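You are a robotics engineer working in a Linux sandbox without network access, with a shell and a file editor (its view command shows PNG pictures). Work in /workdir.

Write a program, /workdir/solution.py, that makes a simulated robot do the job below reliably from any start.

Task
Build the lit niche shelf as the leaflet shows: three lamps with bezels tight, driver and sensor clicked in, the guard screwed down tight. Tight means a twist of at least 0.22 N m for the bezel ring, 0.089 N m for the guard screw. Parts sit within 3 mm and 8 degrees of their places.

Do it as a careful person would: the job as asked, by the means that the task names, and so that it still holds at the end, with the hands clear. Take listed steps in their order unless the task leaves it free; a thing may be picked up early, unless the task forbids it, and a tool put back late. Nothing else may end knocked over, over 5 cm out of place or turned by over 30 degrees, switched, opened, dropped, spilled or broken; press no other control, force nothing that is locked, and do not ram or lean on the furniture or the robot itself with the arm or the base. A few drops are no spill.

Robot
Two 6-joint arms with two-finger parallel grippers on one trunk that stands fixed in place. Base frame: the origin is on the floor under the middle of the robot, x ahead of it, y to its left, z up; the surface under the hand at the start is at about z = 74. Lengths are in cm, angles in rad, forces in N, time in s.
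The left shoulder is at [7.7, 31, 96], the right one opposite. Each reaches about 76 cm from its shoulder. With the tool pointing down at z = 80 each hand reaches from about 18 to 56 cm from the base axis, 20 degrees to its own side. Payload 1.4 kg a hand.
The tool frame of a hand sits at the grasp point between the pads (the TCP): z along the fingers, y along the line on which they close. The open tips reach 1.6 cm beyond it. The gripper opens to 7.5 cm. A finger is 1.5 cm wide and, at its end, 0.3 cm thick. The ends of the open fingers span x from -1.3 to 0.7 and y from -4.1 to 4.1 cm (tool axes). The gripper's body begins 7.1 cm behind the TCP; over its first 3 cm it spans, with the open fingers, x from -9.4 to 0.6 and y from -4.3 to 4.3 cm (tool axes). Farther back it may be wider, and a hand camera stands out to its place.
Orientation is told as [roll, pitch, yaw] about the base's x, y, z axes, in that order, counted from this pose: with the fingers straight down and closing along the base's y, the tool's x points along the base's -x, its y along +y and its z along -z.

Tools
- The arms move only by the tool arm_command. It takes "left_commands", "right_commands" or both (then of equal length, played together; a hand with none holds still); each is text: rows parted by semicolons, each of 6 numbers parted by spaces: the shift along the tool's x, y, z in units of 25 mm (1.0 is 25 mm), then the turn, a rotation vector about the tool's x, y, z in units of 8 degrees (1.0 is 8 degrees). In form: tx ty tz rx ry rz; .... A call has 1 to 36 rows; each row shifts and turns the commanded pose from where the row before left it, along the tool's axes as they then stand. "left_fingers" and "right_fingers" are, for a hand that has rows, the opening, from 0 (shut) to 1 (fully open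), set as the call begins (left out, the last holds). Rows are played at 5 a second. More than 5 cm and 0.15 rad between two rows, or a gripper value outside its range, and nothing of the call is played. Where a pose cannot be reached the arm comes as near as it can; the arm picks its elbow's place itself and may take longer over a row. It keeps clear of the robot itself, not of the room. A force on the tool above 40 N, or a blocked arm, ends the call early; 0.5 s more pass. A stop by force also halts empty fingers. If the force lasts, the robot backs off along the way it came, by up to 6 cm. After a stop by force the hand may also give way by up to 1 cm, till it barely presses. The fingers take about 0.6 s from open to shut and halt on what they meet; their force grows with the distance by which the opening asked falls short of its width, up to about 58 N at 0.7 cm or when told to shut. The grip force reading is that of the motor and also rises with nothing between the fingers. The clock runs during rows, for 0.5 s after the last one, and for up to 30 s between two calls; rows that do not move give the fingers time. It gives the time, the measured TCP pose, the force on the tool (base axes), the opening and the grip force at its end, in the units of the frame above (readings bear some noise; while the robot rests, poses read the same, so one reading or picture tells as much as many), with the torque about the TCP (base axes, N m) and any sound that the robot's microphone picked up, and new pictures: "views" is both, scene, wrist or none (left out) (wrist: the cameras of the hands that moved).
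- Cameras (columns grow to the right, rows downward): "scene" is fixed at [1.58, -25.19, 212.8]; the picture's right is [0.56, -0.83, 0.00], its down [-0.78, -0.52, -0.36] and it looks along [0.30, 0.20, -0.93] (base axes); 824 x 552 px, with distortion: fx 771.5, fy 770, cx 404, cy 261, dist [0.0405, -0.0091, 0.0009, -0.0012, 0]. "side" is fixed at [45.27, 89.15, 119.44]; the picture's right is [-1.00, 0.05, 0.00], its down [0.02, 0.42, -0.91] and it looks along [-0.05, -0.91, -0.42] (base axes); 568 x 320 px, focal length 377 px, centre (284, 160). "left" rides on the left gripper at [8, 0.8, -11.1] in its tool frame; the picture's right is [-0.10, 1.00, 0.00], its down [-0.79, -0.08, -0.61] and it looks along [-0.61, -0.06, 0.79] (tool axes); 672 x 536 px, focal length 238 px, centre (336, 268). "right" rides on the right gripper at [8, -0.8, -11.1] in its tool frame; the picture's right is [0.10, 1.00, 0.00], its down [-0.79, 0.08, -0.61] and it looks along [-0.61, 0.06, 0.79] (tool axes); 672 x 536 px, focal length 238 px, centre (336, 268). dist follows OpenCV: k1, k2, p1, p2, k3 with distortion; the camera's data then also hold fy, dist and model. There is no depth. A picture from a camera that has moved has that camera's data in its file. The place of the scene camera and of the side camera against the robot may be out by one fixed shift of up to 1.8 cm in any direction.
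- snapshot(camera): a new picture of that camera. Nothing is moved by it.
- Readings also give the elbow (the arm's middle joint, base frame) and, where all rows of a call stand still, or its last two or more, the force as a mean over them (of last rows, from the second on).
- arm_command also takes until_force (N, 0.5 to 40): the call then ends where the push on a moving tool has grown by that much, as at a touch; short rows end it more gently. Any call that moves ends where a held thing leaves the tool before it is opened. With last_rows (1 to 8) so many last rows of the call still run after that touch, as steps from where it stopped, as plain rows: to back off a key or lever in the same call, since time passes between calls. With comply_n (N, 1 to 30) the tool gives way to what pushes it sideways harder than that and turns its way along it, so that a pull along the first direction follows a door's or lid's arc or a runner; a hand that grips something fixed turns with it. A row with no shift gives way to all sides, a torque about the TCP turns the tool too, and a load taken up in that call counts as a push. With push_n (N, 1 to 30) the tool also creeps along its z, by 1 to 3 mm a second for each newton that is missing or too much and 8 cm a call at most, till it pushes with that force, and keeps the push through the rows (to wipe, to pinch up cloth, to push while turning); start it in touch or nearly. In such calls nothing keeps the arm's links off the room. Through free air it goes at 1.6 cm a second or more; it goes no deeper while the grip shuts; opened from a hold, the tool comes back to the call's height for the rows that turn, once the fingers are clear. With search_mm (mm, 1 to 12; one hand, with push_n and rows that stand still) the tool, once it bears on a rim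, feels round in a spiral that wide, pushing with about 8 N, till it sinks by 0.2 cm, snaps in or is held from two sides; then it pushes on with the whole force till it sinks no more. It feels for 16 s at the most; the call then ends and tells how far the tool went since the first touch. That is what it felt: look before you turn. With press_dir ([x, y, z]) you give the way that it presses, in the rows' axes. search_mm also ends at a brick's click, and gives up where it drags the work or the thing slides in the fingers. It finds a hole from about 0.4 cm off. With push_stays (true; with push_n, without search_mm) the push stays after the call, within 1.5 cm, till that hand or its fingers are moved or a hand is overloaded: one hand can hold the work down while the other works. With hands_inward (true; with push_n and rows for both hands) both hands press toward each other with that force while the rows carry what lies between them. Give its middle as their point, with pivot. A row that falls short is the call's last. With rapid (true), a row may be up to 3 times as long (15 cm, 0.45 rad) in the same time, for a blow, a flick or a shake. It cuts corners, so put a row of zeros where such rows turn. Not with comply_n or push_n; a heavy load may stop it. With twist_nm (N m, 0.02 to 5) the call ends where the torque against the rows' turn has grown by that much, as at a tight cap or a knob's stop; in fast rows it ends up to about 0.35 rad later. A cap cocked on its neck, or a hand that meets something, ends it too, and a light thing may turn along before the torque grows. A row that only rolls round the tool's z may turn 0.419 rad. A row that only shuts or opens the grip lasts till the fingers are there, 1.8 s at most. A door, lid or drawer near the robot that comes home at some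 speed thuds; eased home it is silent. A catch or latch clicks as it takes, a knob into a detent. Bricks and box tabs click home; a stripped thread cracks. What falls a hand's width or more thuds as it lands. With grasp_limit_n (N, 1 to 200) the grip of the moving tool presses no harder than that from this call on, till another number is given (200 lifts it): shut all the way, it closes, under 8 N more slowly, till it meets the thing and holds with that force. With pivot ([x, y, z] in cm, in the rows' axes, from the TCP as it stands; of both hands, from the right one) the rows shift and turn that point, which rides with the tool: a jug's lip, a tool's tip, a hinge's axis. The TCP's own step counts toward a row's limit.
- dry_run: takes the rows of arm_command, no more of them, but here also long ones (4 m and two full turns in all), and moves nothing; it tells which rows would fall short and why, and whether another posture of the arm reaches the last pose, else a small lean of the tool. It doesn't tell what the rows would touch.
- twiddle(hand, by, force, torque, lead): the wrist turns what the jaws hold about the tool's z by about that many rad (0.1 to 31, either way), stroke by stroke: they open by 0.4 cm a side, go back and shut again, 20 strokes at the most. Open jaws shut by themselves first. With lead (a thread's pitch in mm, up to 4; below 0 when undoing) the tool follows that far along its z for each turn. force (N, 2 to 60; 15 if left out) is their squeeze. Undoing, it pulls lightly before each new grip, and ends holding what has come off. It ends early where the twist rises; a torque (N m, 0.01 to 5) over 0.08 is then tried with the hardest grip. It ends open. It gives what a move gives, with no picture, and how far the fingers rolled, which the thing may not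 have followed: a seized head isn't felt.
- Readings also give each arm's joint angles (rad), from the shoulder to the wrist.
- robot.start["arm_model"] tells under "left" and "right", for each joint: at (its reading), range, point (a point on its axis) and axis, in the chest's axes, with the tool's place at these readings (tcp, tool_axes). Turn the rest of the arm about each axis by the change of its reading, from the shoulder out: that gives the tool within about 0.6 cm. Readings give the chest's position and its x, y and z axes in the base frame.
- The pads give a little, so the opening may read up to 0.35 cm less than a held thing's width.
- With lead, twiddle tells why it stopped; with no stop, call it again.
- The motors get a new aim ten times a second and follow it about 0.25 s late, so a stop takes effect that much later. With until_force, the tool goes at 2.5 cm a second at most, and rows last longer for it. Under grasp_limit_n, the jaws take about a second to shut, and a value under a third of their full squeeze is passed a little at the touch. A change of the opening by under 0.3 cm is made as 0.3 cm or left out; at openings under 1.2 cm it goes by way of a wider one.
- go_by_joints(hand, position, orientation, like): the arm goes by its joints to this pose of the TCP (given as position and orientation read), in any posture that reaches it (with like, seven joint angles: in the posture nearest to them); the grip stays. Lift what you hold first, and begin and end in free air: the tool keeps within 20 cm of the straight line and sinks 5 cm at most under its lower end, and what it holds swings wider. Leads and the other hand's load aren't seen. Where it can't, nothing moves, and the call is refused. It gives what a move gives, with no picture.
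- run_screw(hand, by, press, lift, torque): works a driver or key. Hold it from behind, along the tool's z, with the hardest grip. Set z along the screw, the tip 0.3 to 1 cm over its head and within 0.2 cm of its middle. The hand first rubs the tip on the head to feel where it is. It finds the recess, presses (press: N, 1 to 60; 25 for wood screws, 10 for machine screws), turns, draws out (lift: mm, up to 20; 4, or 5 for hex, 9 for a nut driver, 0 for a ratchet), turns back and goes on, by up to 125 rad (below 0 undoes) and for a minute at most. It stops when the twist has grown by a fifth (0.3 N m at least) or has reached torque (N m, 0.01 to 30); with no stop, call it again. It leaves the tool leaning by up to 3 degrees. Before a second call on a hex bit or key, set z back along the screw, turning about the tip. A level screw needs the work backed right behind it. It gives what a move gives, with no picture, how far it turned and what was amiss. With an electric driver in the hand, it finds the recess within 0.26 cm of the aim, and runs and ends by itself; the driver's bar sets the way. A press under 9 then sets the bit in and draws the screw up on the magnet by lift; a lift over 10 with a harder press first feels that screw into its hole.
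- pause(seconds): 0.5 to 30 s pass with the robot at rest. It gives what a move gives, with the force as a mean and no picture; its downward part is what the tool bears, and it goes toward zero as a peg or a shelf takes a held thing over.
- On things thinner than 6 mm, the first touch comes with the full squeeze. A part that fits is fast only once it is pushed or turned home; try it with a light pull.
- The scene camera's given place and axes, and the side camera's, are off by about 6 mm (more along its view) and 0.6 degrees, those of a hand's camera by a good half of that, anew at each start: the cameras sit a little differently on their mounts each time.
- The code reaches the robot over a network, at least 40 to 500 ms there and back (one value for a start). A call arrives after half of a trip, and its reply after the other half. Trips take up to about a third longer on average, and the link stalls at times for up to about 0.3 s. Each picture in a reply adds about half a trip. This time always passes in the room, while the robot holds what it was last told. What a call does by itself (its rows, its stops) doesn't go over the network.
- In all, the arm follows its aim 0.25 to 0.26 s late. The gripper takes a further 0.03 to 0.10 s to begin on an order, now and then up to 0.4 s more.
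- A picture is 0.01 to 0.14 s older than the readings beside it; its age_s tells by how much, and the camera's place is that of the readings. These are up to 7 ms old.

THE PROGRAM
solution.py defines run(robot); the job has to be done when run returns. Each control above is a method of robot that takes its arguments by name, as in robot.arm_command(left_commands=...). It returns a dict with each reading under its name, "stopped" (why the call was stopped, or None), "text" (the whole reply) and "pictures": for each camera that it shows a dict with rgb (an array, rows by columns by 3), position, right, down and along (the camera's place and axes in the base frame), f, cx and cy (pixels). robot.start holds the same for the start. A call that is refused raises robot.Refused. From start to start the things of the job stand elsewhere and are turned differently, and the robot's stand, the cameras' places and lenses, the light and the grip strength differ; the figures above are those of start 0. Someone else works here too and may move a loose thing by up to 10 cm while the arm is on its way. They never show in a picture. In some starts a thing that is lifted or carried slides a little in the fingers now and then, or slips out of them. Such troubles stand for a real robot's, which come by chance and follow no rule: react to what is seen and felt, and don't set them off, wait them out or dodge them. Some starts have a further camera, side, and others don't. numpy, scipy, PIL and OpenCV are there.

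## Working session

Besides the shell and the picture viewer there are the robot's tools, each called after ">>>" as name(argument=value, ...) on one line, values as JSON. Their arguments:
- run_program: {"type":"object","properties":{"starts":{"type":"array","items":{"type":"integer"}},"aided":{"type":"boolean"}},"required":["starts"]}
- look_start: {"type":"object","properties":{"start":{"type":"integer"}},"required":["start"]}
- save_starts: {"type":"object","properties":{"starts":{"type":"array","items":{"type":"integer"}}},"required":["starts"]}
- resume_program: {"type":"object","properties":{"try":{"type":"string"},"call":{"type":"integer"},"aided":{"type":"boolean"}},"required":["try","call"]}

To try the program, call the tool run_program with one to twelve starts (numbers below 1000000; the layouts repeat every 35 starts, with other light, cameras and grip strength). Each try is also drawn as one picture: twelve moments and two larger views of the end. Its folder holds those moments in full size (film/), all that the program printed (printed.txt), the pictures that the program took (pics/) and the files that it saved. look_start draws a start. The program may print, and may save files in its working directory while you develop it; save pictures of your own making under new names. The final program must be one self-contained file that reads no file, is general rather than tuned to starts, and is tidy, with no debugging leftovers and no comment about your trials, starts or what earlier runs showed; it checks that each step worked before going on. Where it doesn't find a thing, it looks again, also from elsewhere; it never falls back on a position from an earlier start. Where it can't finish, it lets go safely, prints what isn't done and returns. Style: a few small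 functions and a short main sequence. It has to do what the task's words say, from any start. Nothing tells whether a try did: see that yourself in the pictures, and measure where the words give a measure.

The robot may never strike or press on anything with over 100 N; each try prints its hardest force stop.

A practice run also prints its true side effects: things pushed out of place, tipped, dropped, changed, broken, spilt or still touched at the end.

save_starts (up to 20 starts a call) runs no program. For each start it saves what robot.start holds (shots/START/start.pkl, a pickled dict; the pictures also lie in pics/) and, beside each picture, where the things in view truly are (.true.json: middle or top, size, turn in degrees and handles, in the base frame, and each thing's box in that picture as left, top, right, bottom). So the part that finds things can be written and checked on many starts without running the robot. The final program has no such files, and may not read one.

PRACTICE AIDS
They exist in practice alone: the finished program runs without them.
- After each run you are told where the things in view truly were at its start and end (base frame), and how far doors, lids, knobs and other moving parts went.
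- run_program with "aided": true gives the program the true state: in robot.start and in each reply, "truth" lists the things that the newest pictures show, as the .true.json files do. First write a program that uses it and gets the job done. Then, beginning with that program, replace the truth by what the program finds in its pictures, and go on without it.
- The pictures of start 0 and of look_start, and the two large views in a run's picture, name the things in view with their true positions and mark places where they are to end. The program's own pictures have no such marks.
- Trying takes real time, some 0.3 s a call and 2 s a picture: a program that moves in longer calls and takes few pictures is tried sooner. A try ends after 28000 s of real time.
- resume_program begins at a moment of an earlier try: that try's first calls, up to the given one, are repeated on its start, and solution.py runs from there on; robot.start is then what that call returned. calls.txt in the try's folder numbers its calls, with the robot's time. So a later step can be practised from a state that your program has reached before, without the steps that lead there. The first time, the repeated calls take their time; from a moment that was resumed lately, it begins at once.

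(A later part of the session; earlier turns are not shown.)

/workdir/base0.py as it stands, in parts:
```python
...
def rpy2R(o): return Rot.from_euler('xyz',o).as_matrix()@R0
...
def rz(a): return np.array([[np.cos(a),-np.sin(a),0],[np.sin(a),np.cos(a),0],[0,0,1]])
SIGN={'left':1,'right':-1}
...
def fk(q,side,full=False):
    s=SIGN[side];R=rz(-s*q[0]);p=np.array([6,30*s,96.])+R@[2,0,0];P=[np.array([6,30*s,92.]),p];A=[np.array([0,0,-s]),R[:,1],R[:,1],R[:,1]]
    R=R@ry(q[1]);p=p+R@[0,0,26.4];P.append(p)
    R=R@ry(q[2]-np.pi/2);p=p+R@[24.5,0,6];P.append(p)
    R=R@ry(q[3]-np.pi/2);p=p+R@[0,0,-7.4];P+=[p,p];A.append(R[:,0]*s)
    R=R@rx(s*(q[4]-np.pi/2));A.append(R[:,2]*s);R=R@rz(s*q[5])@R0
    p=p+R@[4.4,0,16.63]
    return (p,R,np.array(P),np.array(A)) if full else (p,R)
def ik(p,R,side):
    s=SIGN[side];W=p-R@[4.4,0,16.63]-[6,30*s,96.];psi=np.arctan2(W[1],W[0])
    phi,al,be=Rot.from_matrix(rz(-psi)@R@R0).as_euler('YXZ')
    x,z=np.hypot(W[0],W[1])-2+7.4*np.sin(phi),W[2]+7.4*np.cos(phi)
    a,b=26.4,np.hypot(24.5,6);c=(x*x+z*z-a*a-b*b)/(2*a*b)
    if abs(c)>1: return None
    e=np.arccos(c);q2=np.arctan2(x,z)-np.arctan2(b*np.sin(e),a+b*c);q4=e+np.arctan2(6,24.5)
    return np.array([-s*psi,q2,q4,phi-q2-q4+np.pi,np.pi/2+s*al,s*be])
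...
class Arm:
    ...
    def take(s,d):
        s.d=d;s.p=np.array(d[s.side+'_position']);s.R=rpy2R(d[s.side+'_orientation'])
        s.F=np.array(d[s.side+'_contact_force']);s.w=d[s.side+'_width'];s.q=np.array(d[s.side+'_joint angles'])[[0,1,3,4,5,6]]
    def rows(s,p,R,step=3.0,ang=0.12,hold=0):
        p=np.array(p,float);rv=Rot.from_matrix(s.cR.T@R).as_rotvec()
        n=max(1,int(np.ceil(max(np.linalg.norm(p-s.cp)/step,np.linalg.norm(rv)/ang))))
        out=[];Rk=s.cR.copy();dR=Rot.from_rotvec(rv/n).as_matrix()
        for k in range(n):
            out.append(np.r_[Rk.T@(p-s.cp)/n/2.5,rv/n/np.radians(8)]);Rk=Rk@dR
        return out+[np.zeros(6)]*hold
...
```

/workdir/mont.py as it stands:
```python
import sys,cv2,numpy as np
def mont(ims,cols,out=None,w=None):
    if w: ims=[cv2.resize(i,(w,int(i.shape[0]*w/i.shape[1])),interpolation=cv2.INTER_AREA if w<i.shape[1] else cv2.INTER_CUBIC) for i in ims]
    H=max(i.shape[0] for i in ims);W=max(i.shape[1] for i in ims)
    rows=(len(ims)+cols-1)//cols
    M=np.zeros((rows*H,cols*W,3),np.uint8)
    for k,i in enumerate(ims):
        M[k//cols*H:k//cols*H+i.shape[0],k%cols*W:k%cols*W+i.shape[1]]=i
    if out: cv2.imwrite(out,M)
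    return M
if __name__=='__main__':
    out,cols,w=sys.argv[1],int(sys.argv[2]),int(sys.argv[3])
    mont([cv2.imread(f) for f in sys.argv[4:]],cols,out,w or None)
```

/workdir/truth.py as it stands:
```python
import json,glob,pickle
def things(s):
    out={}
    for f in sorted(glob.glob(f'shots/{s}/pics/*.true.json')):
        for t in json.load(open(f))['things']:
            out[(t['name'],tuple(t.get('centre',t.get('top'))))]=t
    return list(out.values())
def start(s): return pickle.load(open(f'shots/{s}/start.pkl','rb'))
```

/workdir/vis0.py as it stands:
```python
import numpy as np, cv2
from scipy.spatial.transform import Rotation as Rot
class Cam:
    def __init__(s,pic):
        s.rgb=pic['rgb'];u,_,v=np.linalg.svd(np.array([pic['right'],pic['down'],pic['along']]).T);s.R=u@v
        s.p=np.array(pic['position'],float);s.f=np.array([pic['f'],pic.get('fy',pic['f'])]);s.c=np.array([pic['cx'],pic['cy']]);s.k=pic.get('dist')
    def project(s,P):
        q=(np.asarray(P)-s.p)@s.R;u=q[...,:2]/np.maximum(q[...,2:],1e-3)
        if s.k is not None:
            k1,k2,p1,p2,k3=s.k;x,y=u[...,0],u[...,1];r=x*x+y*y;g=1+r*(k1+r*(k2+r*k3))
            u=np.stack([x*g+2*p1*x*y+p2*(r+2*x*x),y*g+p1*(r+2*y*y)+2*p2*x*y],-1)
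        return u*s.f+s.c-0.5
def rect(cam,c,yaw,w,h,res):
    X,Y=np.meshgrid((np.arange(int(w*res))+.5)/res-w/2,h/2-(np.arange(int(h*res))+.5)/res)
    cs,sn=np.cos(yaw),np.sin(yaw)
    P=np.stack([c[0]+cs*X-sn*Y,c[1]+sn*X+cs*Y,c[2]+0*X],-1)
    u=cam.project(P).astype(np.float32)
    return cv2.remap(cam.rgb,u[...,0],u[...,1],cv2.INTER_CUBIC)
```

View /workdir/v/m.png

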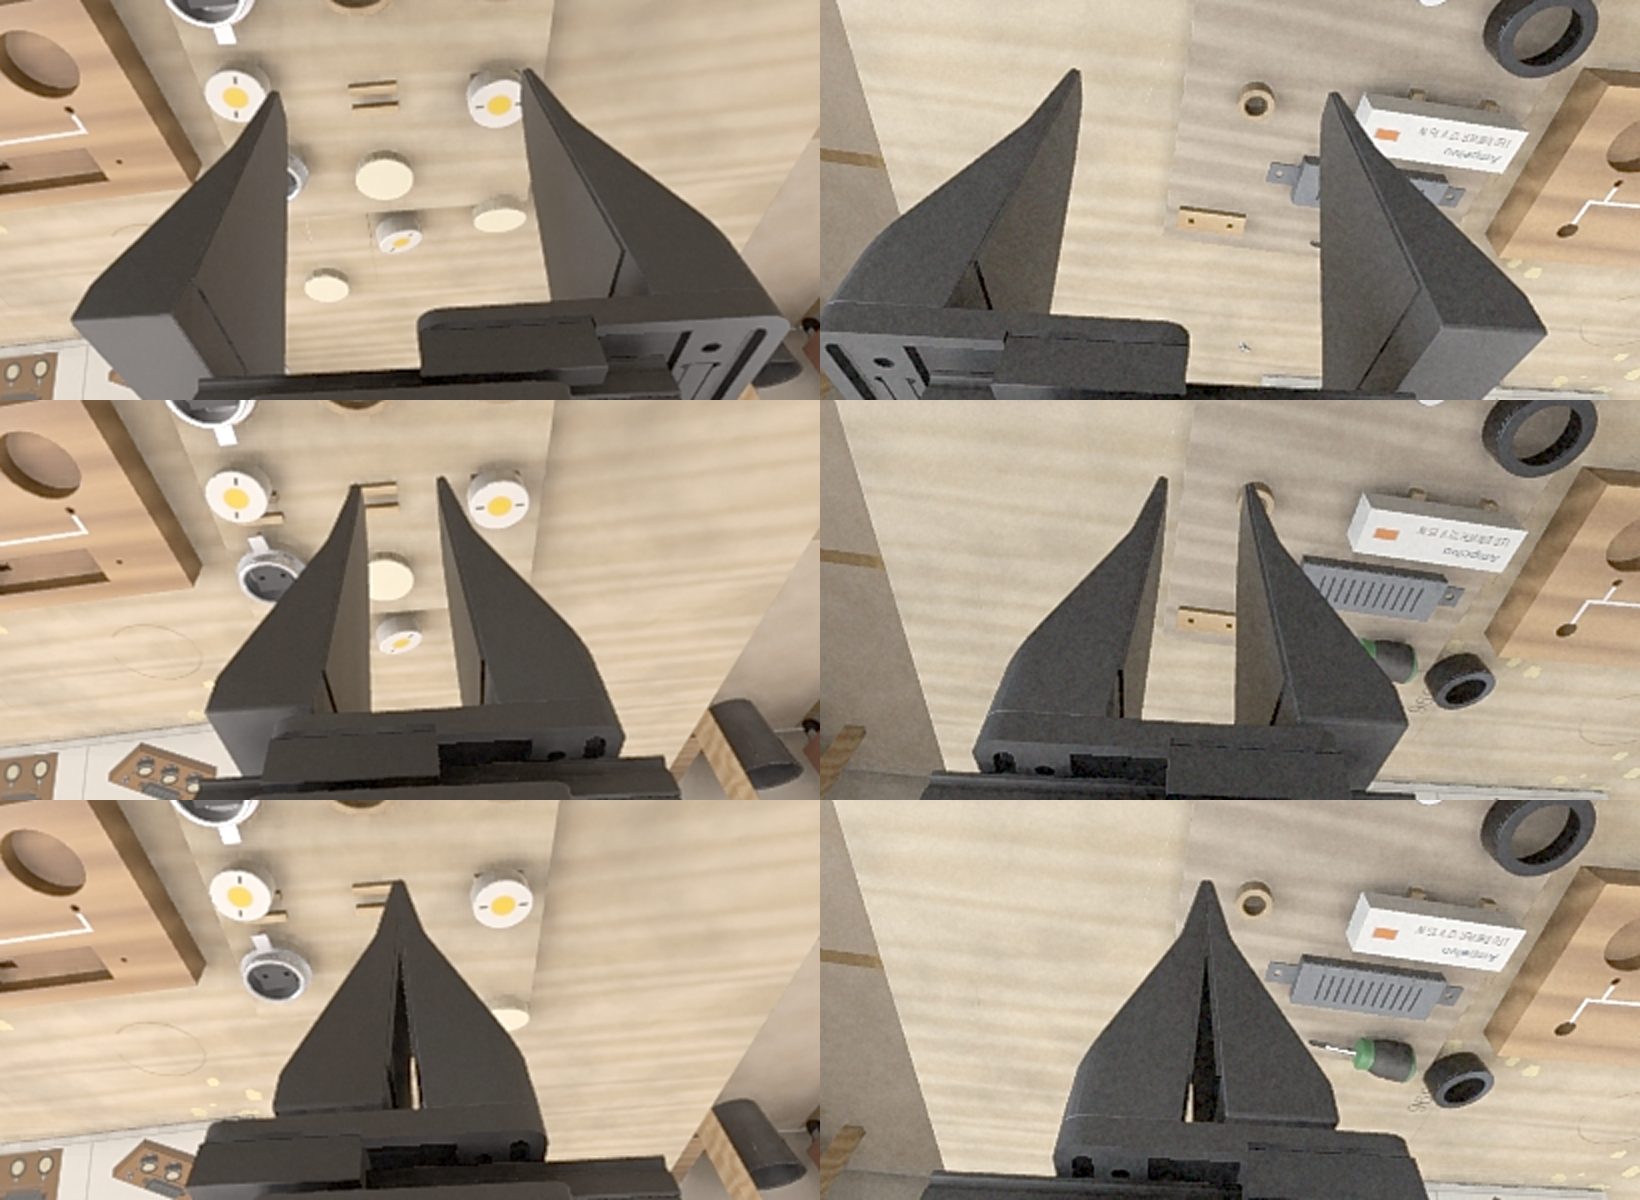

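```bash
cd /workdir; cat > fing.py <<'E'
import pickle,cv2,numpy as np,sys
from base0 import *
from vis0 import *
from truth import start
from scipy.ndimage import map_coordinates as mc
np.set_printoptions(precision=3,suppress=True,linewidth=170)
MOUNT={}
for side in SIGN:
    P=[];Q=[]
    for s in range(37):
        st=start(s);c=Cam(st['pictures'][side]);R=rpy2R(st[side+'_orientation'])
        P.append(R.T@(c.p-st[side+'_position']));Q.append(R.T@c.R)
    MOUNT[side]=(np.mean(P,0),Rot.from_matrix(Q).mean().as_matrix());print(side,np.mean(P,0),np.std(P,0),Rot.from_matrix(Q).mean().as_rotvec(),MOUNT[side][1].T)
def edges(pic,side,w,th):
    # returns y/d of the 4 silhouette edges in epipolar plane th
    c=Cam(pic);c.p,c.R=MOUNT[side]
    t=np.linspace(-1.3,1.3,2601);d=np.array([-np.sin(th),0,np.cos(th)])
    u=c.project(c.p+d+t[:,None]*[0,1,0]);g=mc(pic['rgb'].astype(float).mean(2),u.T[::-1],order=1)
    gr=np.gradient(cv2.GaussianBlur(g[None],(0,0),3)[0])
    dark=g<95;mid=np.argmin(abs(t+c.p[1]/12));out=[]
    for sg in (-1,1):
        i=mid
        while 0<i<2600 and not dark[i]: i+=sg
        j=i
        while 0<j<2600 and dark[j]: j+=sg
        for k,pol in ((i,-sg),(j,sg)):
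            if not 12<k<2588: out.append(np.nan);continue
            k=k-10+np.argmax(pol*gr[k-10:k+11]);out.append(t[k])
    return np.array(out)
if __name__=='__main__':
  ths=np.radians(np.arange(30,62,1.5));res={}
  for run in (1,14,16):
    sh,log=pickle.load(open(f'runs/006_start{run}/log.pkl','rb'))
    for side in SIGN:
        L=[d for tag,s,p,R,d in log if tag=='fing' and s==side][:3]
        W=np.array([d[side+'_width'] for d in L]);rows=[]
        for th in ths:
            E=np.array([edges(d['pictures'][side],side,w,th) for d,w in zip(L,W)])
            gap=E[:,2]-E[:,0];a,b=np.polyfit(W,gap,1) if np.isfinite(gap).all() else (np.nan,np.nan)
            gap2=E[:,3]-E[:,1];a2,b2=np.polyfit(W,gap2,1) if np.isfinite(gap2).all() else (np.nan,np.nan)
            p=MOUNT[side][0]
            rows.append([p[0]-np.sin(th)/a,b/a/2,p[2]+np.cos(th)/a,p[0]-np.sin(th)/a2,b2/a2/2,p[2]+np.cos(th)/a2,(E[0,2]+E[0,0])/2/a+p[1]])
        res[run,side]=np.array(rows)
  A=np.array(list(res.values()))
  print(np.c_[np.degrees(ths),np.nanmedian(A,0),np.nanstd(A,0)[:,:3]])
  print(A[:,5])
E
python3 fing.py 2>/dev/null
```

```text
left [  8.038   0.784 -11.145] [0.031 0.025 0.025] [-0.496 -0.548  1.601] [[-0.097  0.995  0.   ]
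 [-0.787 -0.077 -0.612]
 [-0.609 -0.06   0.791]]
right [  8.049  -0.793 -11.115] [0.087 0.063 0.018] [-0.533 -0.484  1.415] [[ 0.097  0.995  0.   ]
 [-0.787  0.077 -0.612]
 [-0.609  0.059  0.791]]
[[  30.      13.346   -2.33   -20.338  -27.409   13.906   50.276    1.584  163.609  178.505  283.375]
 [  31.5     -6.175    0.025   12.073   -8.193    2.291   15.366   -0.948 1079.668  611.119 1761.869]
 [  33.      -0.095    0.016    1.402    0.419    0.515    0.588   -0.254    4.332    0.373    6.666]
 [  34.5     -0.524    0.02     1.313    0.752    0.624   -0.521    0.126    2.923    0.452    4.255]
 [  36.      -0.742    0.013    0.956    0.589    0.739   -0.869   -0.064    3.207    0.335    4.423]
 [  37.5     -4.391    0.5      5.075   -2.09     2.455    2.077   -0.067    4.912    0.786    6.404]
 [  39.      -2.297    0.166    1.64     0.543    1.03    -1.868   -0.073    3.089    0.46     3.813]
 [  40.5     -6.897    0.409    6.364  -14.548    7.118   15.321   -2.061 1204.726   12.21  1410.543]
 [  42.      -3.967    0.232    2.209   -3.971    2.192    2.214   -0.421   73.329    1.351   81.45 ]
 [  43.5     -3.404    0.074    0.934    0.162    2.035   -2.845   -0.228  156.45     2.616  164.855]
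 [  45.      -2.284    0.057   -0.802    0.708    1.693   -3.794   -0.376   11.808    1.772   11.803]
 [  46.5     -4.242    0.34     0.529    0.399    2.26    -3.875    0.174  254.361    1.295  241.389]
 [  48.      -3.954    0.514   -0.327  -18.109   12.415   12.399    0.082 1648.531   69.384 1484.354]
 [  49.5     -3.161    0.124   -1.58     0.939    2.351   -5.082    0.094   64.164    9.403   54.792]
 [  51.      -3.287    0.136   -1.954    0.484    2.473   -5.027    0.103    4.345    0.442    3.51 ]
 [  52.5     -3.574    0.149   -2.215    0.439    2.491   -5.314    0.096    0.188    0.016    0.13 ]
 [  54.      -3.802    0.159   -2.523    0.425    2.489   -5.598    0.097    2.821    0.335    2.041]
 [  55.5     -4.111    0.168   -2.776    0.474    2.49    -5.909    0.098    0.169    0.017    0.102]
 [  57.      -4.505    0.177   -2.999    0.598    2.454   -6.313   -0.063 3818.205   27.43  2479.58 ]
 [  58.5     -4.634   -0.054   -3.361    0.582    2.331   -6.575   -1.362  125.865    0.79    77.122]
 [  60.      -8.321   -1.528   -1.682   26.858  -11.158  -21.992  -10.374  931.579    3.679  537.838]
 [  61.5    102.768   -1.413  -62.579    7.305   -1.183  -10.729   -2.656  558.264    4.45   303.102]]
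[[ -1.201   0.007   0.896   0.395   0.895  -1.185   0.245]
 [ -0.981   0.005   0.653   0.628   0.745  -1.444  -0.23 ]
 [-13.493   2.134  16.915 -23.093   7.539  29.425   0.855]
 [ -9.65    1.088  11.951 -11.733   4.014  14.665  -1.666]
 [ -0.966   0.021   0.589   1.989   0.657  -3.261   0.096]
 [ -7.58    0.979   9.254  -4.576   4.948   5.338  -1.14 ]]
```

```bash
cd /workdir; cat > edge0.py <<'E'
import numpy as np, cv2
from vis0 import *
from base0 import *
def rv(v): return Rot.from_rotvec(v).as_matrix()
def sample(img,u):
    u=np.asarray(u,np.float32);sh=u.shape[:-1];u=u.reshape(-1,2);n=len(u);pad=(-n)%256
    u=np.concatenate([u,np.zeros((pad,2),np.float32)]).reshape(-1,256,2)
    o=cv2.remap(img,u,None,cv2.INTER_LINEAR,borderMode=cv2.BORDER_REPLICATE)
    return o.reshape((-1,)+img.shape[2:])[:n].reshape(sh+img.shape[2:])
# edge set: rows of point(3), tangent(3), outward(3), colour change going outward(3)
def circle(c,r,w,n=24,a0=0,a1=2*np.pi):
    a=a0+(np.arange(n)+.5)/n*(a1-a0);o=np.c_[np.cos(a),np.sin(a),0*a]
    return np.c_[c+r*o,np.c_[-o[:,1],o[:,0],0*a],o,np.tile(w,(n,1))]
def line(a,b,o,w,step=0.5):
    a,b=np.array(a,float),np.array(b,float);L=np.linalg.norm(b-a);n=max(1,int(round(L/step)));t=(np.arange(n)+.5)/n
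    return np.c_[a+t[:,None]*(b-a),np.tile(np.r_[(b-a)/L,o,w],(n,1))]
def normals(cam,P,T,O):
    u=cam.project(P);t=cam.project(P+0.01*T)-u;o=cam.project(P+0.01*O)-u
    t/=np.linalg.norm(t,axis=-1,keepdims=True)+1e-12;n=np.stack([t[...,1],-t[...,0]],-1)
    return u,t,n*np.sign((n*o).sum(-1,keepdims=True))
def find_edges(cam,P,T,O,W,reach,free=None):
    u,t,n=normals(cam,P,T,O)
    s=np.arange(-reach-1,reach+1.01,0.5)
    pts=u[:,None,None]+s[None,:,None,None]*n[:,None,None]+np.array([-1,0,1])[None,None,:,None]*t[:,None,None]
    g=np.einsum('nskc,nc->ns',sample(cam.img,pts),W)/3
    d=g[:,2:]-g[:,:-2];s=s[1:-1]
    sc=np.maximum(d,0)*np.exp(-.5*(s/reach)**2)
    pk=(d[:,1:-1]>=d[:,2:])&(d[:,1:-1]>=d[:,:-2])
    k=np.argmax(sc[:,1:-1]*pk,1)+1;i=np.arange(len(k))
    a,b,c=d[i,k-1],d[i,k],d[i,k+1];off=s[k]+0.25*(a-c)/np.minimum(a-2*b+c,-1e-6)
    H,Wd=cam.img.shape[:2]
    good=pk[i,k-1]&(b>3)&(u[:,0]>3)&(u[:,0]<Wd-4)&(u[:,1]>3)&(u[:,1]<H-4)&(((P-cam.p)@cam.R[:,2])>1)
    if free is not None: good&=sample(free,u)>0.5
    return u+np.where(good,off,0)[:,None]*n,n,np.where(good,np.minimum(b/15,1),0)
def fit(cam,E,R,p,reaches=(6,4,3,2,2),free=None,sig=(3,3,3,.2,.2,.2),bias=True):
    R0_,p0=R.copy(),np.array(p,float);p=p0.copy();sig=np.array(sig,float);bb=0
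    for reach in reaches:
        P=E[:,:3]@R.T+p;m,n,w=find_edges(cam,P,E[:,3:6]@R.T,E[:,6:9]@R.T,E[:,9:],reach,free)
        for it in range(4):
            P=E[:,:3]@R.T+p;u=cam.project(P);r=((m-u)*n).sum(1)
            G=np.stack([((cam.project(P+1e-3*e)-u)*n).sum(1)*1e3 for e in np.eye(3)],1)
            J=np.c_[G,np.cross(P-p,G),np.sign(E[:,9:].sum(1))*bias];r=r-bb*J[:,6]
            c=max(0.35,reach/(2+it*1.5));ww=w/(1+(r/c)**2)**2/0.4**2
            pr=np.r_[1/sig**2,1/.3**2];x0=np.r_[p0-p,Rot.from_matrix(R0_@R.T).as_rotvec(),-bb]
            A=J.T@(J*ww[:,None])+np.diag(pr);dx=np.linalg.solve(A,J.T@(ww*r)+pr*x0)
            p=p+dx[:3];R=rv(dx[3:6])@R;bb+=dx[6]
    return R,p,dict(r=r,w=w,m=m,n=n,inl=(w>0)&(abs(r)<0.8),sd=np.sqrt(np.diag(np.linalg.inv(A))),b=bb)
def shift_search(cam,E,R,p,reach,free=None):
    P=E[:,:3]@R.T+p;u,t,n=normals(cam,P,E[:,3:6]@R.T,E[:,6:9]@R.T)
    im=cv2.GaussianBlur(cam.img,(0,0),1.2);gx=cv2.Sobel(im,-1,1,0)/8;gy=cv2.Sobel(im,-1,0,1)/8
    if free is not None: gx=gx*free[...,None];gy=gy*free[...,None]
    g=np.arange(-reach,reach+.01,0.1);D=np.stack(np.meshgrid(g,g),-1).reshape(-1,2);D=np.c_[D,0*D[:,0]]
    U=np.round(cam.project(P[None,::2]+D[:,None])).astype(int);H,W=im.shape[:2]
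    ins=(U[...,0]>=0)&(U[...,0]<W)&(U[...,1]>=0)&(U[...,1]<H);U=U*ins[...,None]
    s=((gx[U[...,1],U[...,0]]*n[::2,:1]+gy[U[...,1],U[...,0]]*n[::2,1:])*E[::2,9:]).sum(-1)
    return p+D[np.argmax((np.clip(s,-3,6)*ins).sum(1))]
def draw(cam,E,R,p,info=None,s=3,pad=15):
    u=cam.project(E[:,:3]@R.T+p);H,W=cam.rgb.shape[:2]
    x0,y0=np.clip(u.min(0)-pad,0,[W-20,H-20]).astype(int);x1,y1=np.clip(u.max(0)+pad,[x0+20,y0+20],[W,H]).astype(int)
    im=cv2.resize(cam.rgb[y0:y1,x0:x1,::-1],None,fx=s,fy=s,interpolation=cv2.INTER_CUBIC)
    for i,v in enumerate(u):
        c=(0,255,0) if info is None or info['inl'][i] else (0,0,255)
        if abs(v).max()<3000: cv2.circle(im,tuple(np.round(((v-[x0,y0]+.5)*s-.5)*16).astype(int)),16,c,-1,cv2.LINE_AA,4)
    return im
DARK=np.array([1,.5,0])/1.5;WHITE=np.array([0,0,-1.])
def shelf_parts(g=None):
    D={}
    for k,x in enumerate((-9.6,0,9.6)):
        D[f'rec{k}']=circle([x,-4.2,0],2.6,DARK,32);D[f'key{k}']=circle([x,-0.5,0],.33,DARK,8)
    D['s0']=circle([-10.5,4.8,0],.24,DARK,8);D['s1']=circle([4.1,4.8,0],.24,DARK,8);D['sen']=circle([10.8,4.8,0],.83,DARK,16)
    h=.18
    for s in (-1,1):
        D[f'bus{s}']=np.r_[line([-9.2,1.5+s*h,0],[-.5,1.5+s*h,0],[0,s,0],WHITE),line([.5,1.5+s*h,0],[9.1,1.5+s*h,0],[0,s,0],WHITE)]
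        for x,a,b in((-9.6,.1,1.2),(0,.1,1.2),(0,1.8,2.8),(9.6,.1,1.2),(10.8,1.8,3.7)): D[f'v{x}_{a}_{s}']=line([x+s*h,a,0],[x+s*h,b,0],[s,0,0],WHITE,.3)
    D['p0']=line([-8.7,3.2,0],[-8.7,6.4,0],[-1,0,0],DARK);D['p1']=line([2.3,3.2,0],[2.3,6.4,0],[1,0,0],DARK)
    D['p2']=line([-8.5,3,0],[2.1,3,0],[0,-1,0],DARK);D['p3']=line([-8.5,6.6,0],[2.1,6.6,0],[0,1,0],DARK)
    OUT=np.array([-.7,0,1])
    D['o0']=line([-15,-8,0],[-15,8,0],[-1,0,0],OUT,1);D['o1']=line([15,-8,0],[15,8,0],[1,0,0],OUT,1)
    D['o2']=line([-14.5,-8.5,0],[14.5,-8.5,0],[0,-1,0],OUT,1);D['o3']=line([-14.5,8.5,0],[14.5,8.5,0],[0,1,0],OUT,1)
    return D
E
cat > cal1.py <<'E'
from edge0 import *
from mont import mont
import sys
np.set_printoptions(precision=3,suppress=True,linewidth=170)
D=shelf_parts();E=np.concatenate(list(D.values()));lab=np.concatenate([[k]*len(v) for k,v in D.items()])
out={};ims=[]
for run in (1,14,16):
    sh,log=pickle.load(open(f'runs/006_start{run}/log.pkl','rb'))
    Rs=rz(np.radians(sh['yaw']));ps=np.r_[sh['centre'][:2],76.8]
    for side in SIGN:
        L=[d for tag,s,p,R,d in log if tag=='cal' and s==side]
        mx=np.max([d['pictures'][side]['rgb'].mean(2) for d in L],0)
        m=(mx<125).astype(np.uint8);m[:225]=0;m[345:]=1
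        free=1-cv2.dilate(m,np.ones((7,7),np.uint8)).astype(np.float32)
        for d in L:
            cam=Cam(d['pictures'][side]);cam.img=cv2.GaussianBlur(cam.rgb.astype(np.float32),(0,0),0.6)
            best=None
            for dy in (-.04,0,.04):
                R=rz(dy)@Rs;p=shift_search(cam,E,R,ps,2.0,free)
                R,p,info=fit(cam,E,R,p,(8,6,4,3,2,2),free)
                if best is None or info['inl'].sum()>best[2]['inl'].sum(): best=R,p,info
            R,p,info=best
            Rc=Rs@R.T;pc=ps+Rc@(cam.p-p);T=np.array(d[side+'_position']);dT=ps+Rc@(T-p)-T
            if run==1: print(run,side,info['inl'].sum(),(info['w']>0).sum(),'%.2f'%np.std(info['r'][info['inl']]),dT,np.degrees(Rot.from_matrix(Rc).as_rotvec()),info['sd'][:3],'%.2f'%info['b'])
            out.setdefault((run,side),[]).append((d,R,p,info,Rs,ps))
            if run==1 and side=='left': ims.append(draw(cam,E,R,p,info,2))
pickle.dump(out,open('cal1.pkl','wb'))
mont(ims[:4],2,'v/m.png')
E
time python3 cal1.py
```

```text
1 left 245 269 0.31 [-0.488 -0.393 -0.1  ] [-0.97  -1.819  0.466] [0.006 0.008 0.011] 0.24
1 left 266 274 0.31 [-0.431 -0.417 -0.322] [-1.244 -2.232  0.584] [0.007 0.005 0.016] 0.20
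1 left 308 355 0.25 [-0.005 -0.483  0.019] [-1.609 -1.606  0.529] [0.009 0.006 0.016] 0.09
1 left 233 255 0.30 [ 0.112 -0.529  0.005] [-1.253 -1.391  0.545] [0.003 0.006 0.021] 0.46
1 left 294 313 0.31 [ 0.005 -0.594 -0.094] [-0.991 -1.392  0.628] [0.006 0.007 0.013] 0.17
1 left 275 314 0.29 [-0.115 -0.567 -0.041] [-1.388 -1.405  0.36 ] [0.011 0.007 0.012] 0.07
1 left 369 396 0.34 [-0.227 -0.656 -0.139] [-1.056 -1.212  0.399] [0.005 0.006 0.012] 0.23
1 left 307 363 0.29 [-0.146 -0.487  0.156] [-0.998 -1.481  0.306] [0.01  0.007 0.016] 0.08
1 left 314 365 0.31 [-0.467 -0.523 -0.271] [-1.151 -1.27   0.709] [0.008 0.006 0.013] 0.15
1 left 178 215 0.34 [-0.481 -0.301 -0.093] [-0.679 -1.211  0.479] [0.007 0.005 0.02 ] 0.39
1 left 322 371 0.29 [-0.544 -0.529 -0.228] [-1.105 -1.62   0.385] [0.009 0.006 0.016] 0.06
1 left 262 281 0.29 [-0.466 -0.275 -0.191] [-1.063 -1.551  0.567] [0.006 0.007 0.018] 0.23
1 left 262 288 0.31 [-0.346 -0.315 -0.199] [-0.959 -1.419  0.728] [0.004 0.005 0.013] 0.41
1 left 323 349 0.29 [-0.488 -0.393  0.136] [-1.116 -0.938  0.481] [0.01  0.005 0.01 ] -0.04
1 left 317 353 0.32 [-0.395 -0.26  -0.151] [-0.784 -1.313  0.49 ] [0.006 0.006 0.014] 0.25
1 left 237 271 0.28 [-0.184 -0.48  -0.066] [-1.126 -1.811  0.649] [0.003 0.005 0.011] 0.59
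1 left 251 282 0.30 [-0.349 -0.293 -0.244] [-1.205 -1.464  0.803] [0.004 0.004 0.012] 0.42
1 left 313 340 0.30 [-0.602 -0.218  0.371] [-0.695 -1.388  0.337] [0.006 0.011 0.012] 0.15
1 left 279 324 0.32 [-0.291 -0.433 -0.192] [-1.189 -1.012  0.529] [0.008 0.007 0.008] 0.08
1 left 234 256 0.27 [-0.073 -0.4    0.336] [-1.124 -1.563  0.265] [0.003 0.005 0.015] 0.50
1 left 288 331 0.29 [-0.339  0.008 -0.209] [-0.976 -0.919  0.8  ] [0.004 0.005 0.008] 0.38
1 left 321 338 0.31 [-0.518 -0.163  0.034] [-1.015 -1.428  0.42 ] [0.004 0.006 0.01 ] 0.26
1 left 245 276 0.31 [-0.415 -0.348 -0.287] [-0.877 -1.004  0.49 ] [0.003 0.005 0.013] 0.43
1 left 344 371 0.27 [-0.346 -0.541  0.227] [-1.431 -0.934  0.412] [0.009 0.005 0.007] 0.02
1 right 304 320 0.29 [ 0.574 -0.504 -0.198] [-3.849 -0.008  3.659] [0.004 0.005 0.012] 0.35
1 right 308 347 0.27 [ 1.033 -0.66  -0.167] [-4.05  -1.034  3.335] [0.012 0.007 0.015] 0.07
1 right 222 244 0.34 [ 0.629 -1.    -0.339] [-3.424 -1.258  3.536] [0.004 0.005 0.011] 0.50
1 right 262 298 0.30 [ 0.693 -0.419  0.013] [-4.16  -0.497  3.557] [0.006 0.006 0.011] 0.29
1 right 292 337 0.31 [ 0.319 -0.811 -0.702] [-4.195 -1.254  3.552] [0.006 0.005 0.01 ] 0.31
1 right 311 364 0.29 [ 0.24 -0.41 -0.54] [-4.151 -0.115  3.464] [0.005 0.005 0.011] 0.29
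1 right 271 318 0.29 [ 0.282 -0.397 -0.494] [-3.993 -0.179  3.552] [0.003 0.005 0.007] 0.45
1 right 254 289 0.35 [ 0.49  -0.74  -0.603] [-4.759 -0.307  2.783] [0.004 0.005 0.007] 0.43
1 right 294 317 0.27 [ 0.558 -0.585 -0.224] [-3.706 -0.132  3.369] [0.004 0.005 0.01 ] 0.32
1 right 291 330 0.32 [ 0.488 -0.721 -0.73 ] [-4.253 -0.156  3.123] [0.003 0.004 0.005] 0.31
1 right 204 237 0.35 [ 0.504 -0.477 -0.347] [-3.496 -0.074  3.648] [0.008 0.009 0.011] 0.18
1 right 196 241 0.34 [ 0.447 -0.523 -0.663] [-4.193  0.634  2.974] [0.005 0.004 0.013] 0.58
1 right 237 283 0.30 [ 0.211 -0.457 -0.659] [-3.649  0.522  3.639] [0.003 0.005 0.009] 0.58
1 right 250 293 0.28 [ 0.954 -0.578 -0.159] [-3.895 -0.103  3.601] [0.012 0.008 0.015] 0.07
1 right 272 294 0.31 [ 0.369 -0.325 -0.245] [-3.537  0.194  3.548] [0.004 0.006 0.01 ] 0.24
1 right 313 360 0.32 [ 0.551 -0.632 -0.593] [-3.816 -0.288  3.687] [0.004 0.005 0.009] 0.32
1 right 332 355 0.29 [ 0.773 -0.721 -0.228] [-3.81  -0.397  3.392] [0.003 0.005 0.01 ] 0.38
1 right 295 329 0.33 [ 0.385 -0.572 -0.435] [-4.057 -0.051  3.727] [0.004 0.004 0.006] 0.32
1 right 146 173 0.31 [ 0.193 -0.086 -0.545] [-4.904  0.402  3.465] [0.006 0.009 0.035] 0.43
1 right 109 154 0.37 [ 0.064 -1.085  0.53 ] [-4.269  0.786  2.006] [0.048 0.034 0.029] 0.07
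1 right 276 331 0.30 [ 0.746 -0.713 -0.432] [-4.041 -1.462  3.116] [0.007 0.006 0.01 ] 0.23
1 right 287 320 0.30 [ 0.483 -0.606 -0.363] [-3.766 -0.43   3.549] [0.003 0.005 0.009] 0.39
1 right 304 320 0.27 [ 0.43  -0.5   -0.244] [-3.833 -0.439  3.595] [0.004 0.004 0.009] 0.31
1 right 335 358 0.32 [ 0.499 -0.432 -0.243] [-3.048 -0.081  3.844] [0.005 0.012 0.018] 0.17
real	0m33.025s
user	0m31.602s
sys	0m1.513s
```

View /workdir/v/m.png

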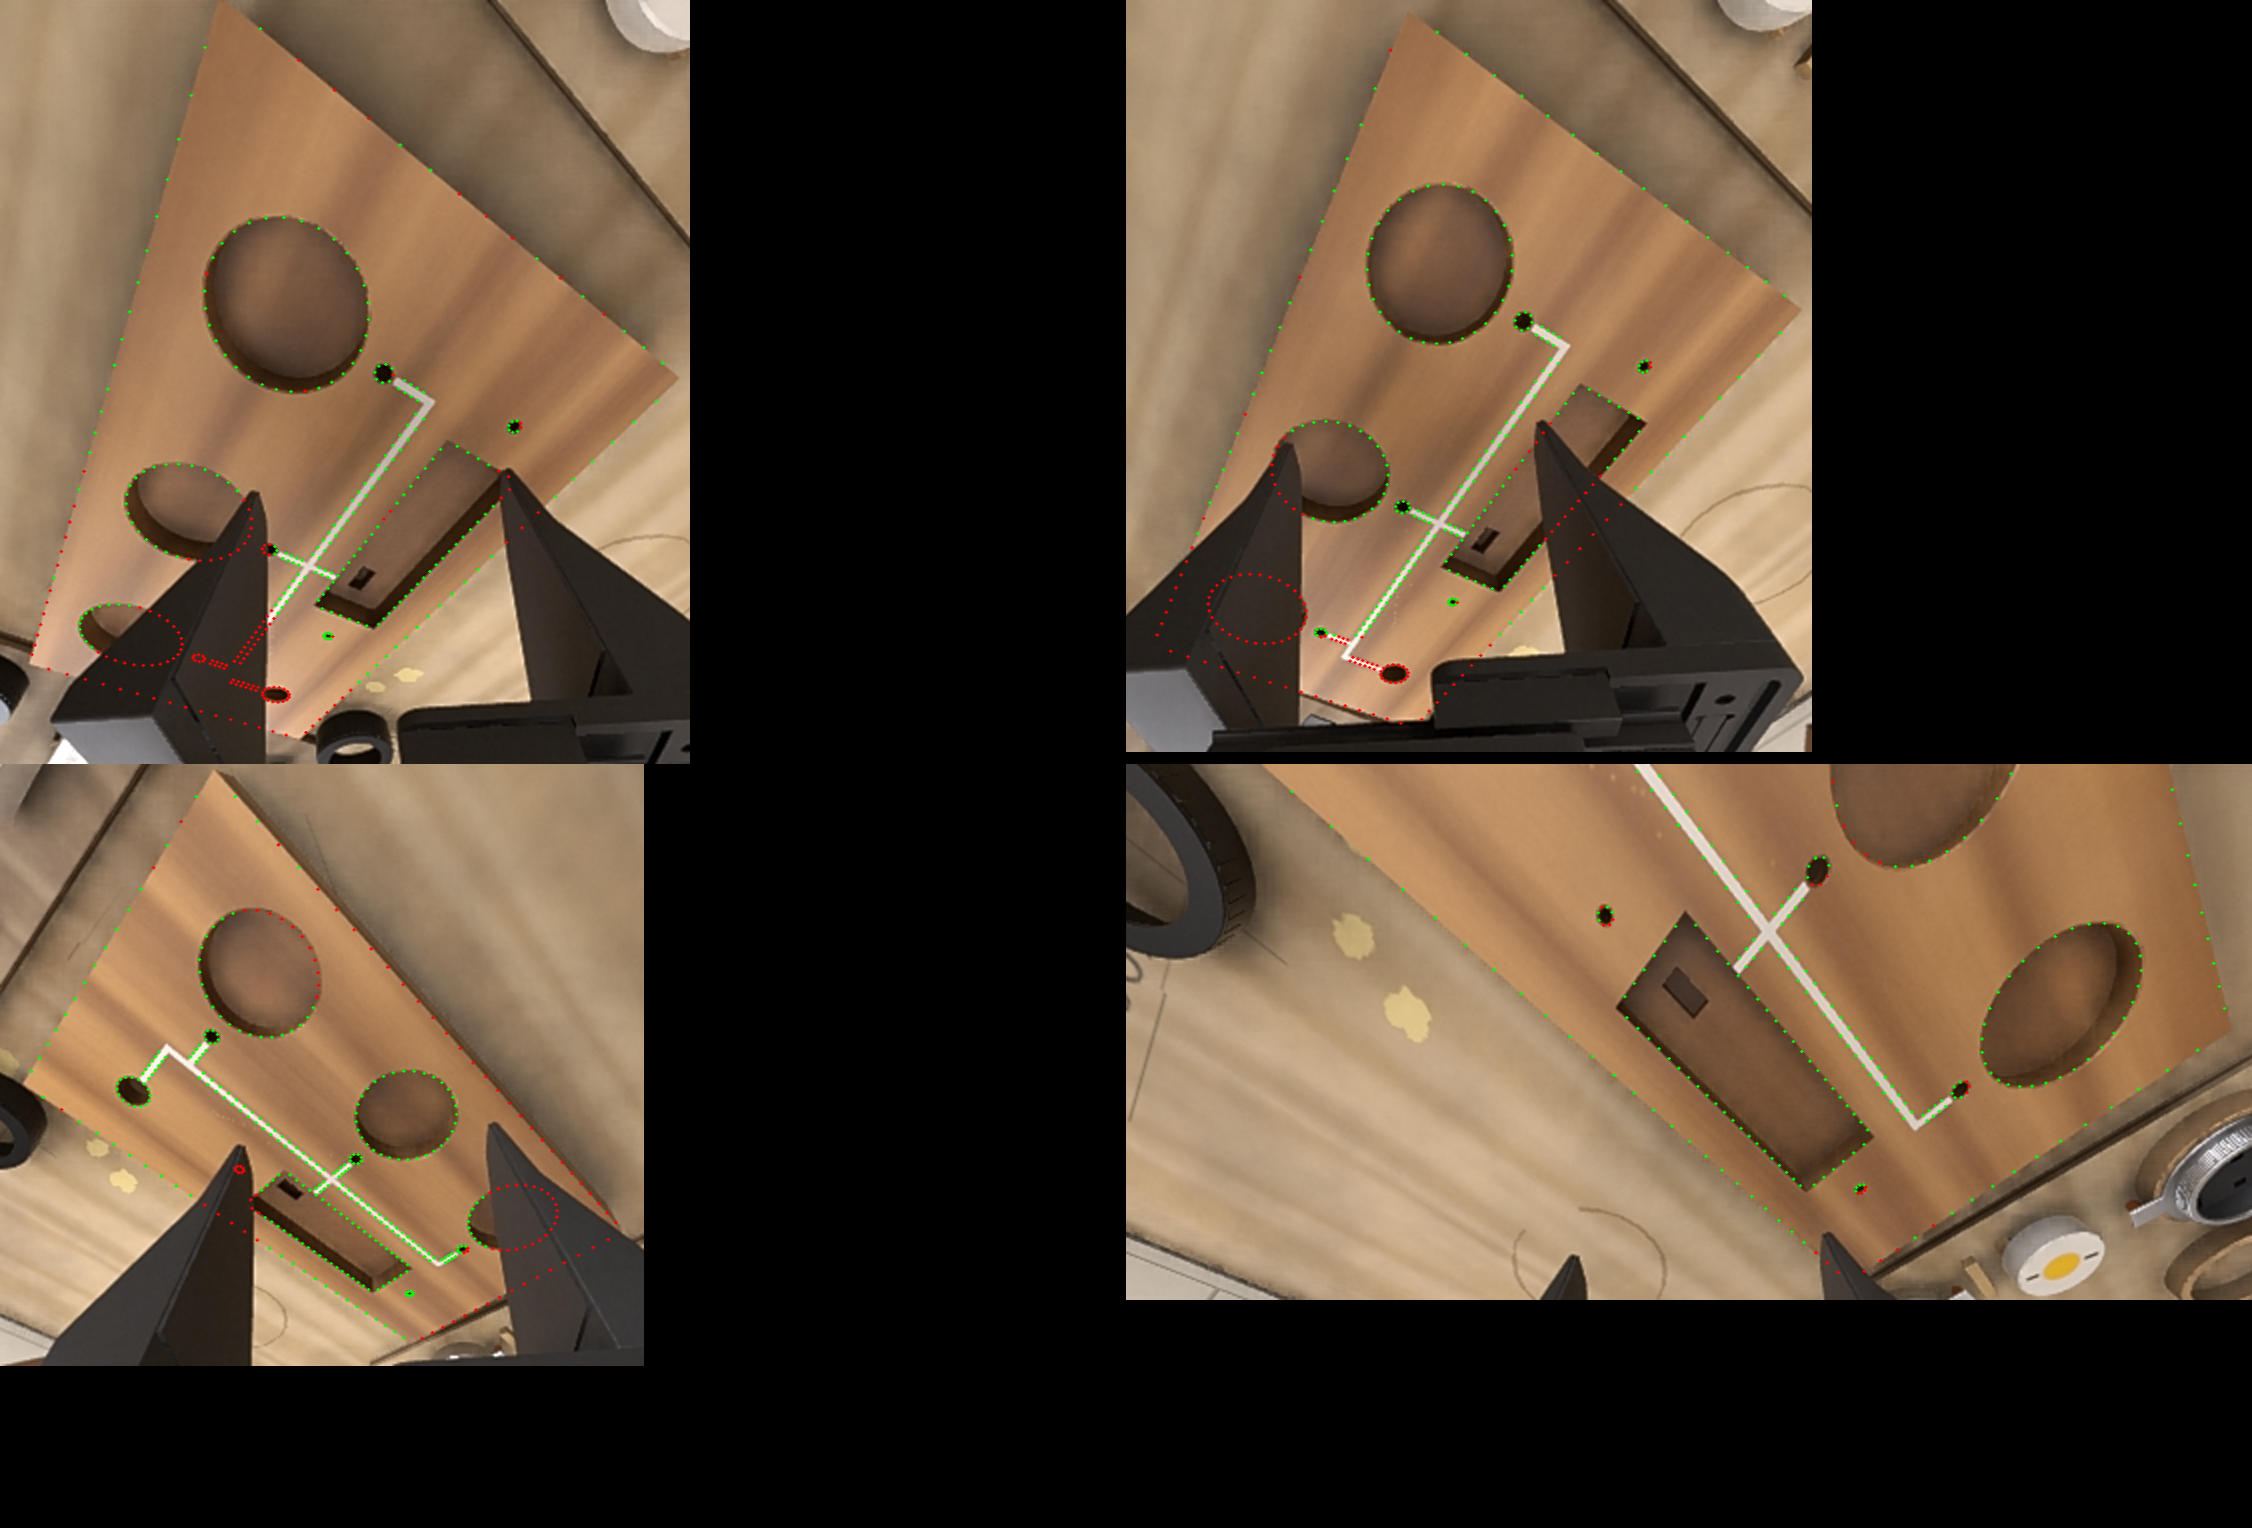

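```bash
cd /workdir; cat > cal2.py <<'E'
from edge0 import *
from scipy.optimize import least_squares
np.set_printoptions(precision=3,suppress=True,linewidth=190)
D=shelf_parts();E=np.concatenate(list(D.values()));lab=np.concatenate([[k]*len(v) for k,v in D.items()])
out=pickle.load(open('cal1.pkl','rb'))
# geometry residuals in shelf frame
acc={k:[] for k in D}
for key,L in out.items():
    for d,R,p,info,Rs,ps in L:
        if info['inl'].sum()<220: continue
        cam=Cam(d['pictures'][key[1]]);P=E[:,:3]@R.T+p;u=cam.project(P)
        g=((cam.project(P+1e-3*E[:,6:9]@R.T)-u)*info['n']).sum(1)*1e3;r=((info['m']-u)*info['n']).sum(1)
        for i in np.where((info['w']>0.5)&(abs(r)<2)&(g>8))[0]: acc[lab[i]].append([*E[i,6:8],r[i]/g[i]])
s=''
for k,v in acc.items():
    v=np.array(v)
    if len(v)<20: continue
    if k[0] in 'rks': s+=f"{k} {np.linalg.lstsq(np.c_[v[:,:2],np.ones(len(v))],v[:,2],rcond=None)[0]}; "
    else: s+=f"{k} {np.median(v[:,2]):.3f}; "
print(s)
MP={'left':np.array([8.04,.784,-11.13]),'right':np.array([8.04,-.784,-11.13])}
MR={'left':rv([-0.496,-0.548,1.601]),'right':rv([-0.533,-0.484,1.415])}
def grav(q,side):
    p,R,P,A=fk(q,side,True);W=P[4];ms=[(1,(P[1]+P[2])/2,1.4),(2,(P[2]+P[3])/2,1.0),(3,(P[3]+W)/2,.8),(5,W+R@[0,0,7],.9)]
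    return np.array([sum(m*np.cross(c-P[j],[0,0,-.0981])@A[j] for l,c,m in ms if l>=j) for j in range(6)])
def run(key,flex,back,slope=0,show=False):
    side=key[1];L=[x for x in out[key] if x[3]['inl'].sum()>180]
    Q=[];prev=None;dirs=[];G=[]
    allq=[np.array(x[0][side+'_joint angles'])[[0,1,3,4,5,6]] for x in out[key]]
    for i,x in enumerate(out[key]):
        if x[3]['inl'].sum()<=180: continue
        d=x[0];Q.append(ik(np.array(d[side+'_position']),rpy2R(d[side+'_orientation']),side));dirs.append(np.sign(allq[i]-allq[i-1]) if i else np.zeros(6));G.append(grav(Q[-1],side))
    Q,dirs,G=map(np.array,(Q,dirs,G));G=G-G.mean(0)
    obs=[]
    for d,R,p,info,Rs,ps in L:
        cam=Cam(d['pictures'][side]);obs.append((R.T@(cam.p-p),R.T@cam.R))
    Rs,ps=L[0][4:]
    def res(x,raw=False):
        o=[];Rw=rz(x[14])@Rs;pw=ps+[x[12],x[13],x[33]]
        for q,dr,g,(cp,cR) in zip(Q,dirs,G,obs):
            p,R=fk(q+x[:6]+x[15:21]*g+x[21:27]*dr+x[27:33]*(q-Q.mean(0)),side)
            Rt=Rw@cR@(rv(x[9:12])@MR[side]).T;pt=pw+Rw@cp-Rt@(MP[side]+x[6:9])
            o.append(np.r_[pt-p,Rot.from_matrix(Rt@R.T).as_rotvec()*20])
        o=np.array(o)
        if raw: return o
        sg=np.r_[[.05]*6,[.25]*3,[.006]*3,.05,.05,.01,[.01*flex+1e-6]*6,[.01*back+1e-6]*6,[.02*slope+1e-6]*6,.03]
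        return np.r_[o.ravel()/.04,x/sg]
    x=least_squares(res,np.zeros(34),loss='soft_l1').x;o=res(x,True)
    print(key,flex,back,slope,'rms',np.sqrt((o**2).mean(0))*[1,1,1,2.86,2.86,2.86])
    if show: print('  off',np.degrees(x[:6]),'cam',x[6:9],np.degrees(x[9:12]),'sh',x[12:15],'\n  flex',np.degrees(x[15:21]),'back',np.degrees(x[21:27]),'slope',x[27:33])
for key in out:
    run(key,0,0);run(key,1,0);run(key,1,1,0,True);run(key,1,1,1)
E
time python3 cal2.py
```

```text
rec0 [0.016 0.007 0.021]; key0 [ 0.022  0.006 -0.025]; rec1 [ 0.004 -0.003  0.03 ]; key1 [ 0.01   0.012 -0.018]; rec2 [-0.01  -0.01   0.036]; key2 [ 0.    -0.004 -0.019]; s0 [ 0.031 -0.012 -0.036]; s1 [ 0.013 -0.013 -0.039]; sen [ 0.007 -0.026 -0.028]; bus-1 -0.024; v-9.6_0.1_-1 -0.019; v0_0.1_-1 -0.014; v0_1.8_-1 -0.015; v9.6_0.1_-1 -0.020; v10.8_1.8_-1 -0.021; bus1 -0.018; v-9.6_0.1_1 -0.024; v0_0.1_1 -0.026; v0_1.8_1 -0.025; v9.6_0.1_1 -0.026; v10.8_1.8_1 -0.019; p0 0.032; p1 0.024; p2 0.040; p3 0.033; o0 0.003; o1 0.018; o2 0.032; o3 0.005; 
(1, 'left') 0 0 0 rms [0.066 0.105 0.081 0.181 0.308 0.137]
(1, 'left') 1 0 0 rms [0.053 0.094 0.07  0.164 0.308 0.138]
(1, 'left') 1 1 0 rms [0.042 0.069 0.067 0.166 0.296 0.095]
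  off [-0.095 -0.351  0.236 -1.705 -0.006  0.481] cam [ 0.082 -0.231  0.102] [-0.069  0.145  0.065] sh [ 0.72  -0.067 -0.   ] 
  flex [ 0.     0.073 -0.225  0.745  0.513 -0.   ] back [-0.108  0.062  0.043  0.037 -0.029 -0.043] slope [-0. -0. -0.  0. -0. -0.]
(1, 'left') 1 1 1 rms [0.048 0.063 0.059 0.172 0.293 0.09 ]
(1, 'right') 0 0 0 rms [0.11  0.112 0.074 0.217 0.278 0.161]
(1, 'right') 1 0 0 rms [0.111 0.092 0.077 0.243 0.249 0.161]
(1, 'right') 1 1 0 rms [0.073 0.078 0.077 0.241 0.246 0.132]
  off [ 0.036  1.473 -2.117  3.297  2.91  -2.314] cam [0.065 0.193 0.353] [-0.128 -0.195 -0.087] sh [-0.298 -0.514 -0.017] 
  flex [ 0.    -0.026 -0.154  1.2   -0.117  0.   ] back [-0.141 -0.021  0.006  0.008 -0.031  0.033] slope [-0.  0. -0. -0.  0.  0.]
(1, 'right') 1 1 1 rms [0.075 0.067 0.064 0.244 0.248 0.132]
(14, 'left') 0 0 0 rms [0.05  0.09  0.065 0.199 0.247 0.125]
(14, 'left') 1 0 0 rms [0.051 0.086 0.055 0.185 0.214 0.123]
(14, 'left') 1 1 0 rms [0.053 0.062 0.054 0.186 0.204 0.094]
  off [-0.705 -0.305  0.726 -0.999 -0.522  4.815] cam [0.166 0.555 0.263] [-0.081  0.108 -0.135] sh [ 0.359 -0.054  0.002] 
  flex [ 0.     0.077 -0.097  0.467  0.717  0.   ] back [-0.086 -0.007 -0.035 -0.011 -0.009 -0.053] slope [ 0.  0. -0.  0. -0. -0.]
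(14, 'left') 1 1 1 rms [0.052 0.06  0.057 0.185 0.203 0.095]
(14, 'right') 0 0 0 rms [0.069 0.057 0.047 0.185 0.183 0.172]
(14, 'right') 1 0 0 rms [0.06  0.06  0.043 0.14  0.201 0.169]
(14, 'right') 1 1 0 rms [0.052 0.047 0.041 0.142 0.184 0.115]
  off [ 0.482 -0.119  0.471 -1.224  0.848 -0.923] cam [-0.25 -0.13  0.31] [-0.068 -0.085  0.042] sh [0.107 0.065 0.003] 
  flex [0.    0.057 0.04  0.349 0.112 0.   ] back [-0.072 -0.019  0.016 -0.002 -0.064 -0.049] slope [ 0. -0.  0. -0. -0.  0.]
(14, 'right') 1 1 1 rms [0.05  0.048 0.041 0.141 0.186 0.119]
(16, 'left') 0 0 0 rms [0.075 0.082 0.071 0.162 0.291 0.122]
(16, 'left') 1 0 0 rms [0.063 0.078 0.069 0.163 0.272 0.123]
(16, 'left') 1 1 0 rms [0.049 0.068 0.062 0.157 0.281 0.105]
  off [ 0.801 -0.001 -0.106  0.063  2.238 -2.398] cam [-0.366 -0.08   0.055] [ 0.085 -0.028  0.056] sh [-0.072  0.086 -0.006] 
  flex [ 0.    -0.018  0.011  0.549  0.409 -0.   ] back [-0.11   0.134  0.083  0.018  0.014 -0.018] slope [-0.  0. -0.  0. -0.  0.]
(16, 'left') 1 1 1 rms [0.049 0.067 0.06  0.154 0.279 0.103]
(16, 'right') 0 0 0 rms [0.074 0.075 0.044 0.166 0.266 0.137]
(16, 'right') 1 0 0 rms [0.07  0.064 0.043 0.161 0.222 0.136]
(16, 'right') 1 1 0 rms [0.063 0.058 0.041 0.149 0.221 0.094]
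  off [-0.999  0.602 -0.397  1.342 -0.479 -3.146] cam [-0.519 -0.094  0.084] [0.009 0.269 0.008] sh [-0.118 -0.39  -0.01 ] 
  flex [ 0.     0.005  0.074  0.497  0.915 -0.   ] back [-0.084 -0.022  0.03  -0.022 -0.027 -0.032] slope [-0.  0. -0. -0. -0. -0.]
(16, 'right') 1 1 1 rms [0.06  0.049 0.039 0.149 0.219 0.1  ]
real	0m42.972s
user	0m42.969s
sys	0m0.144s
```

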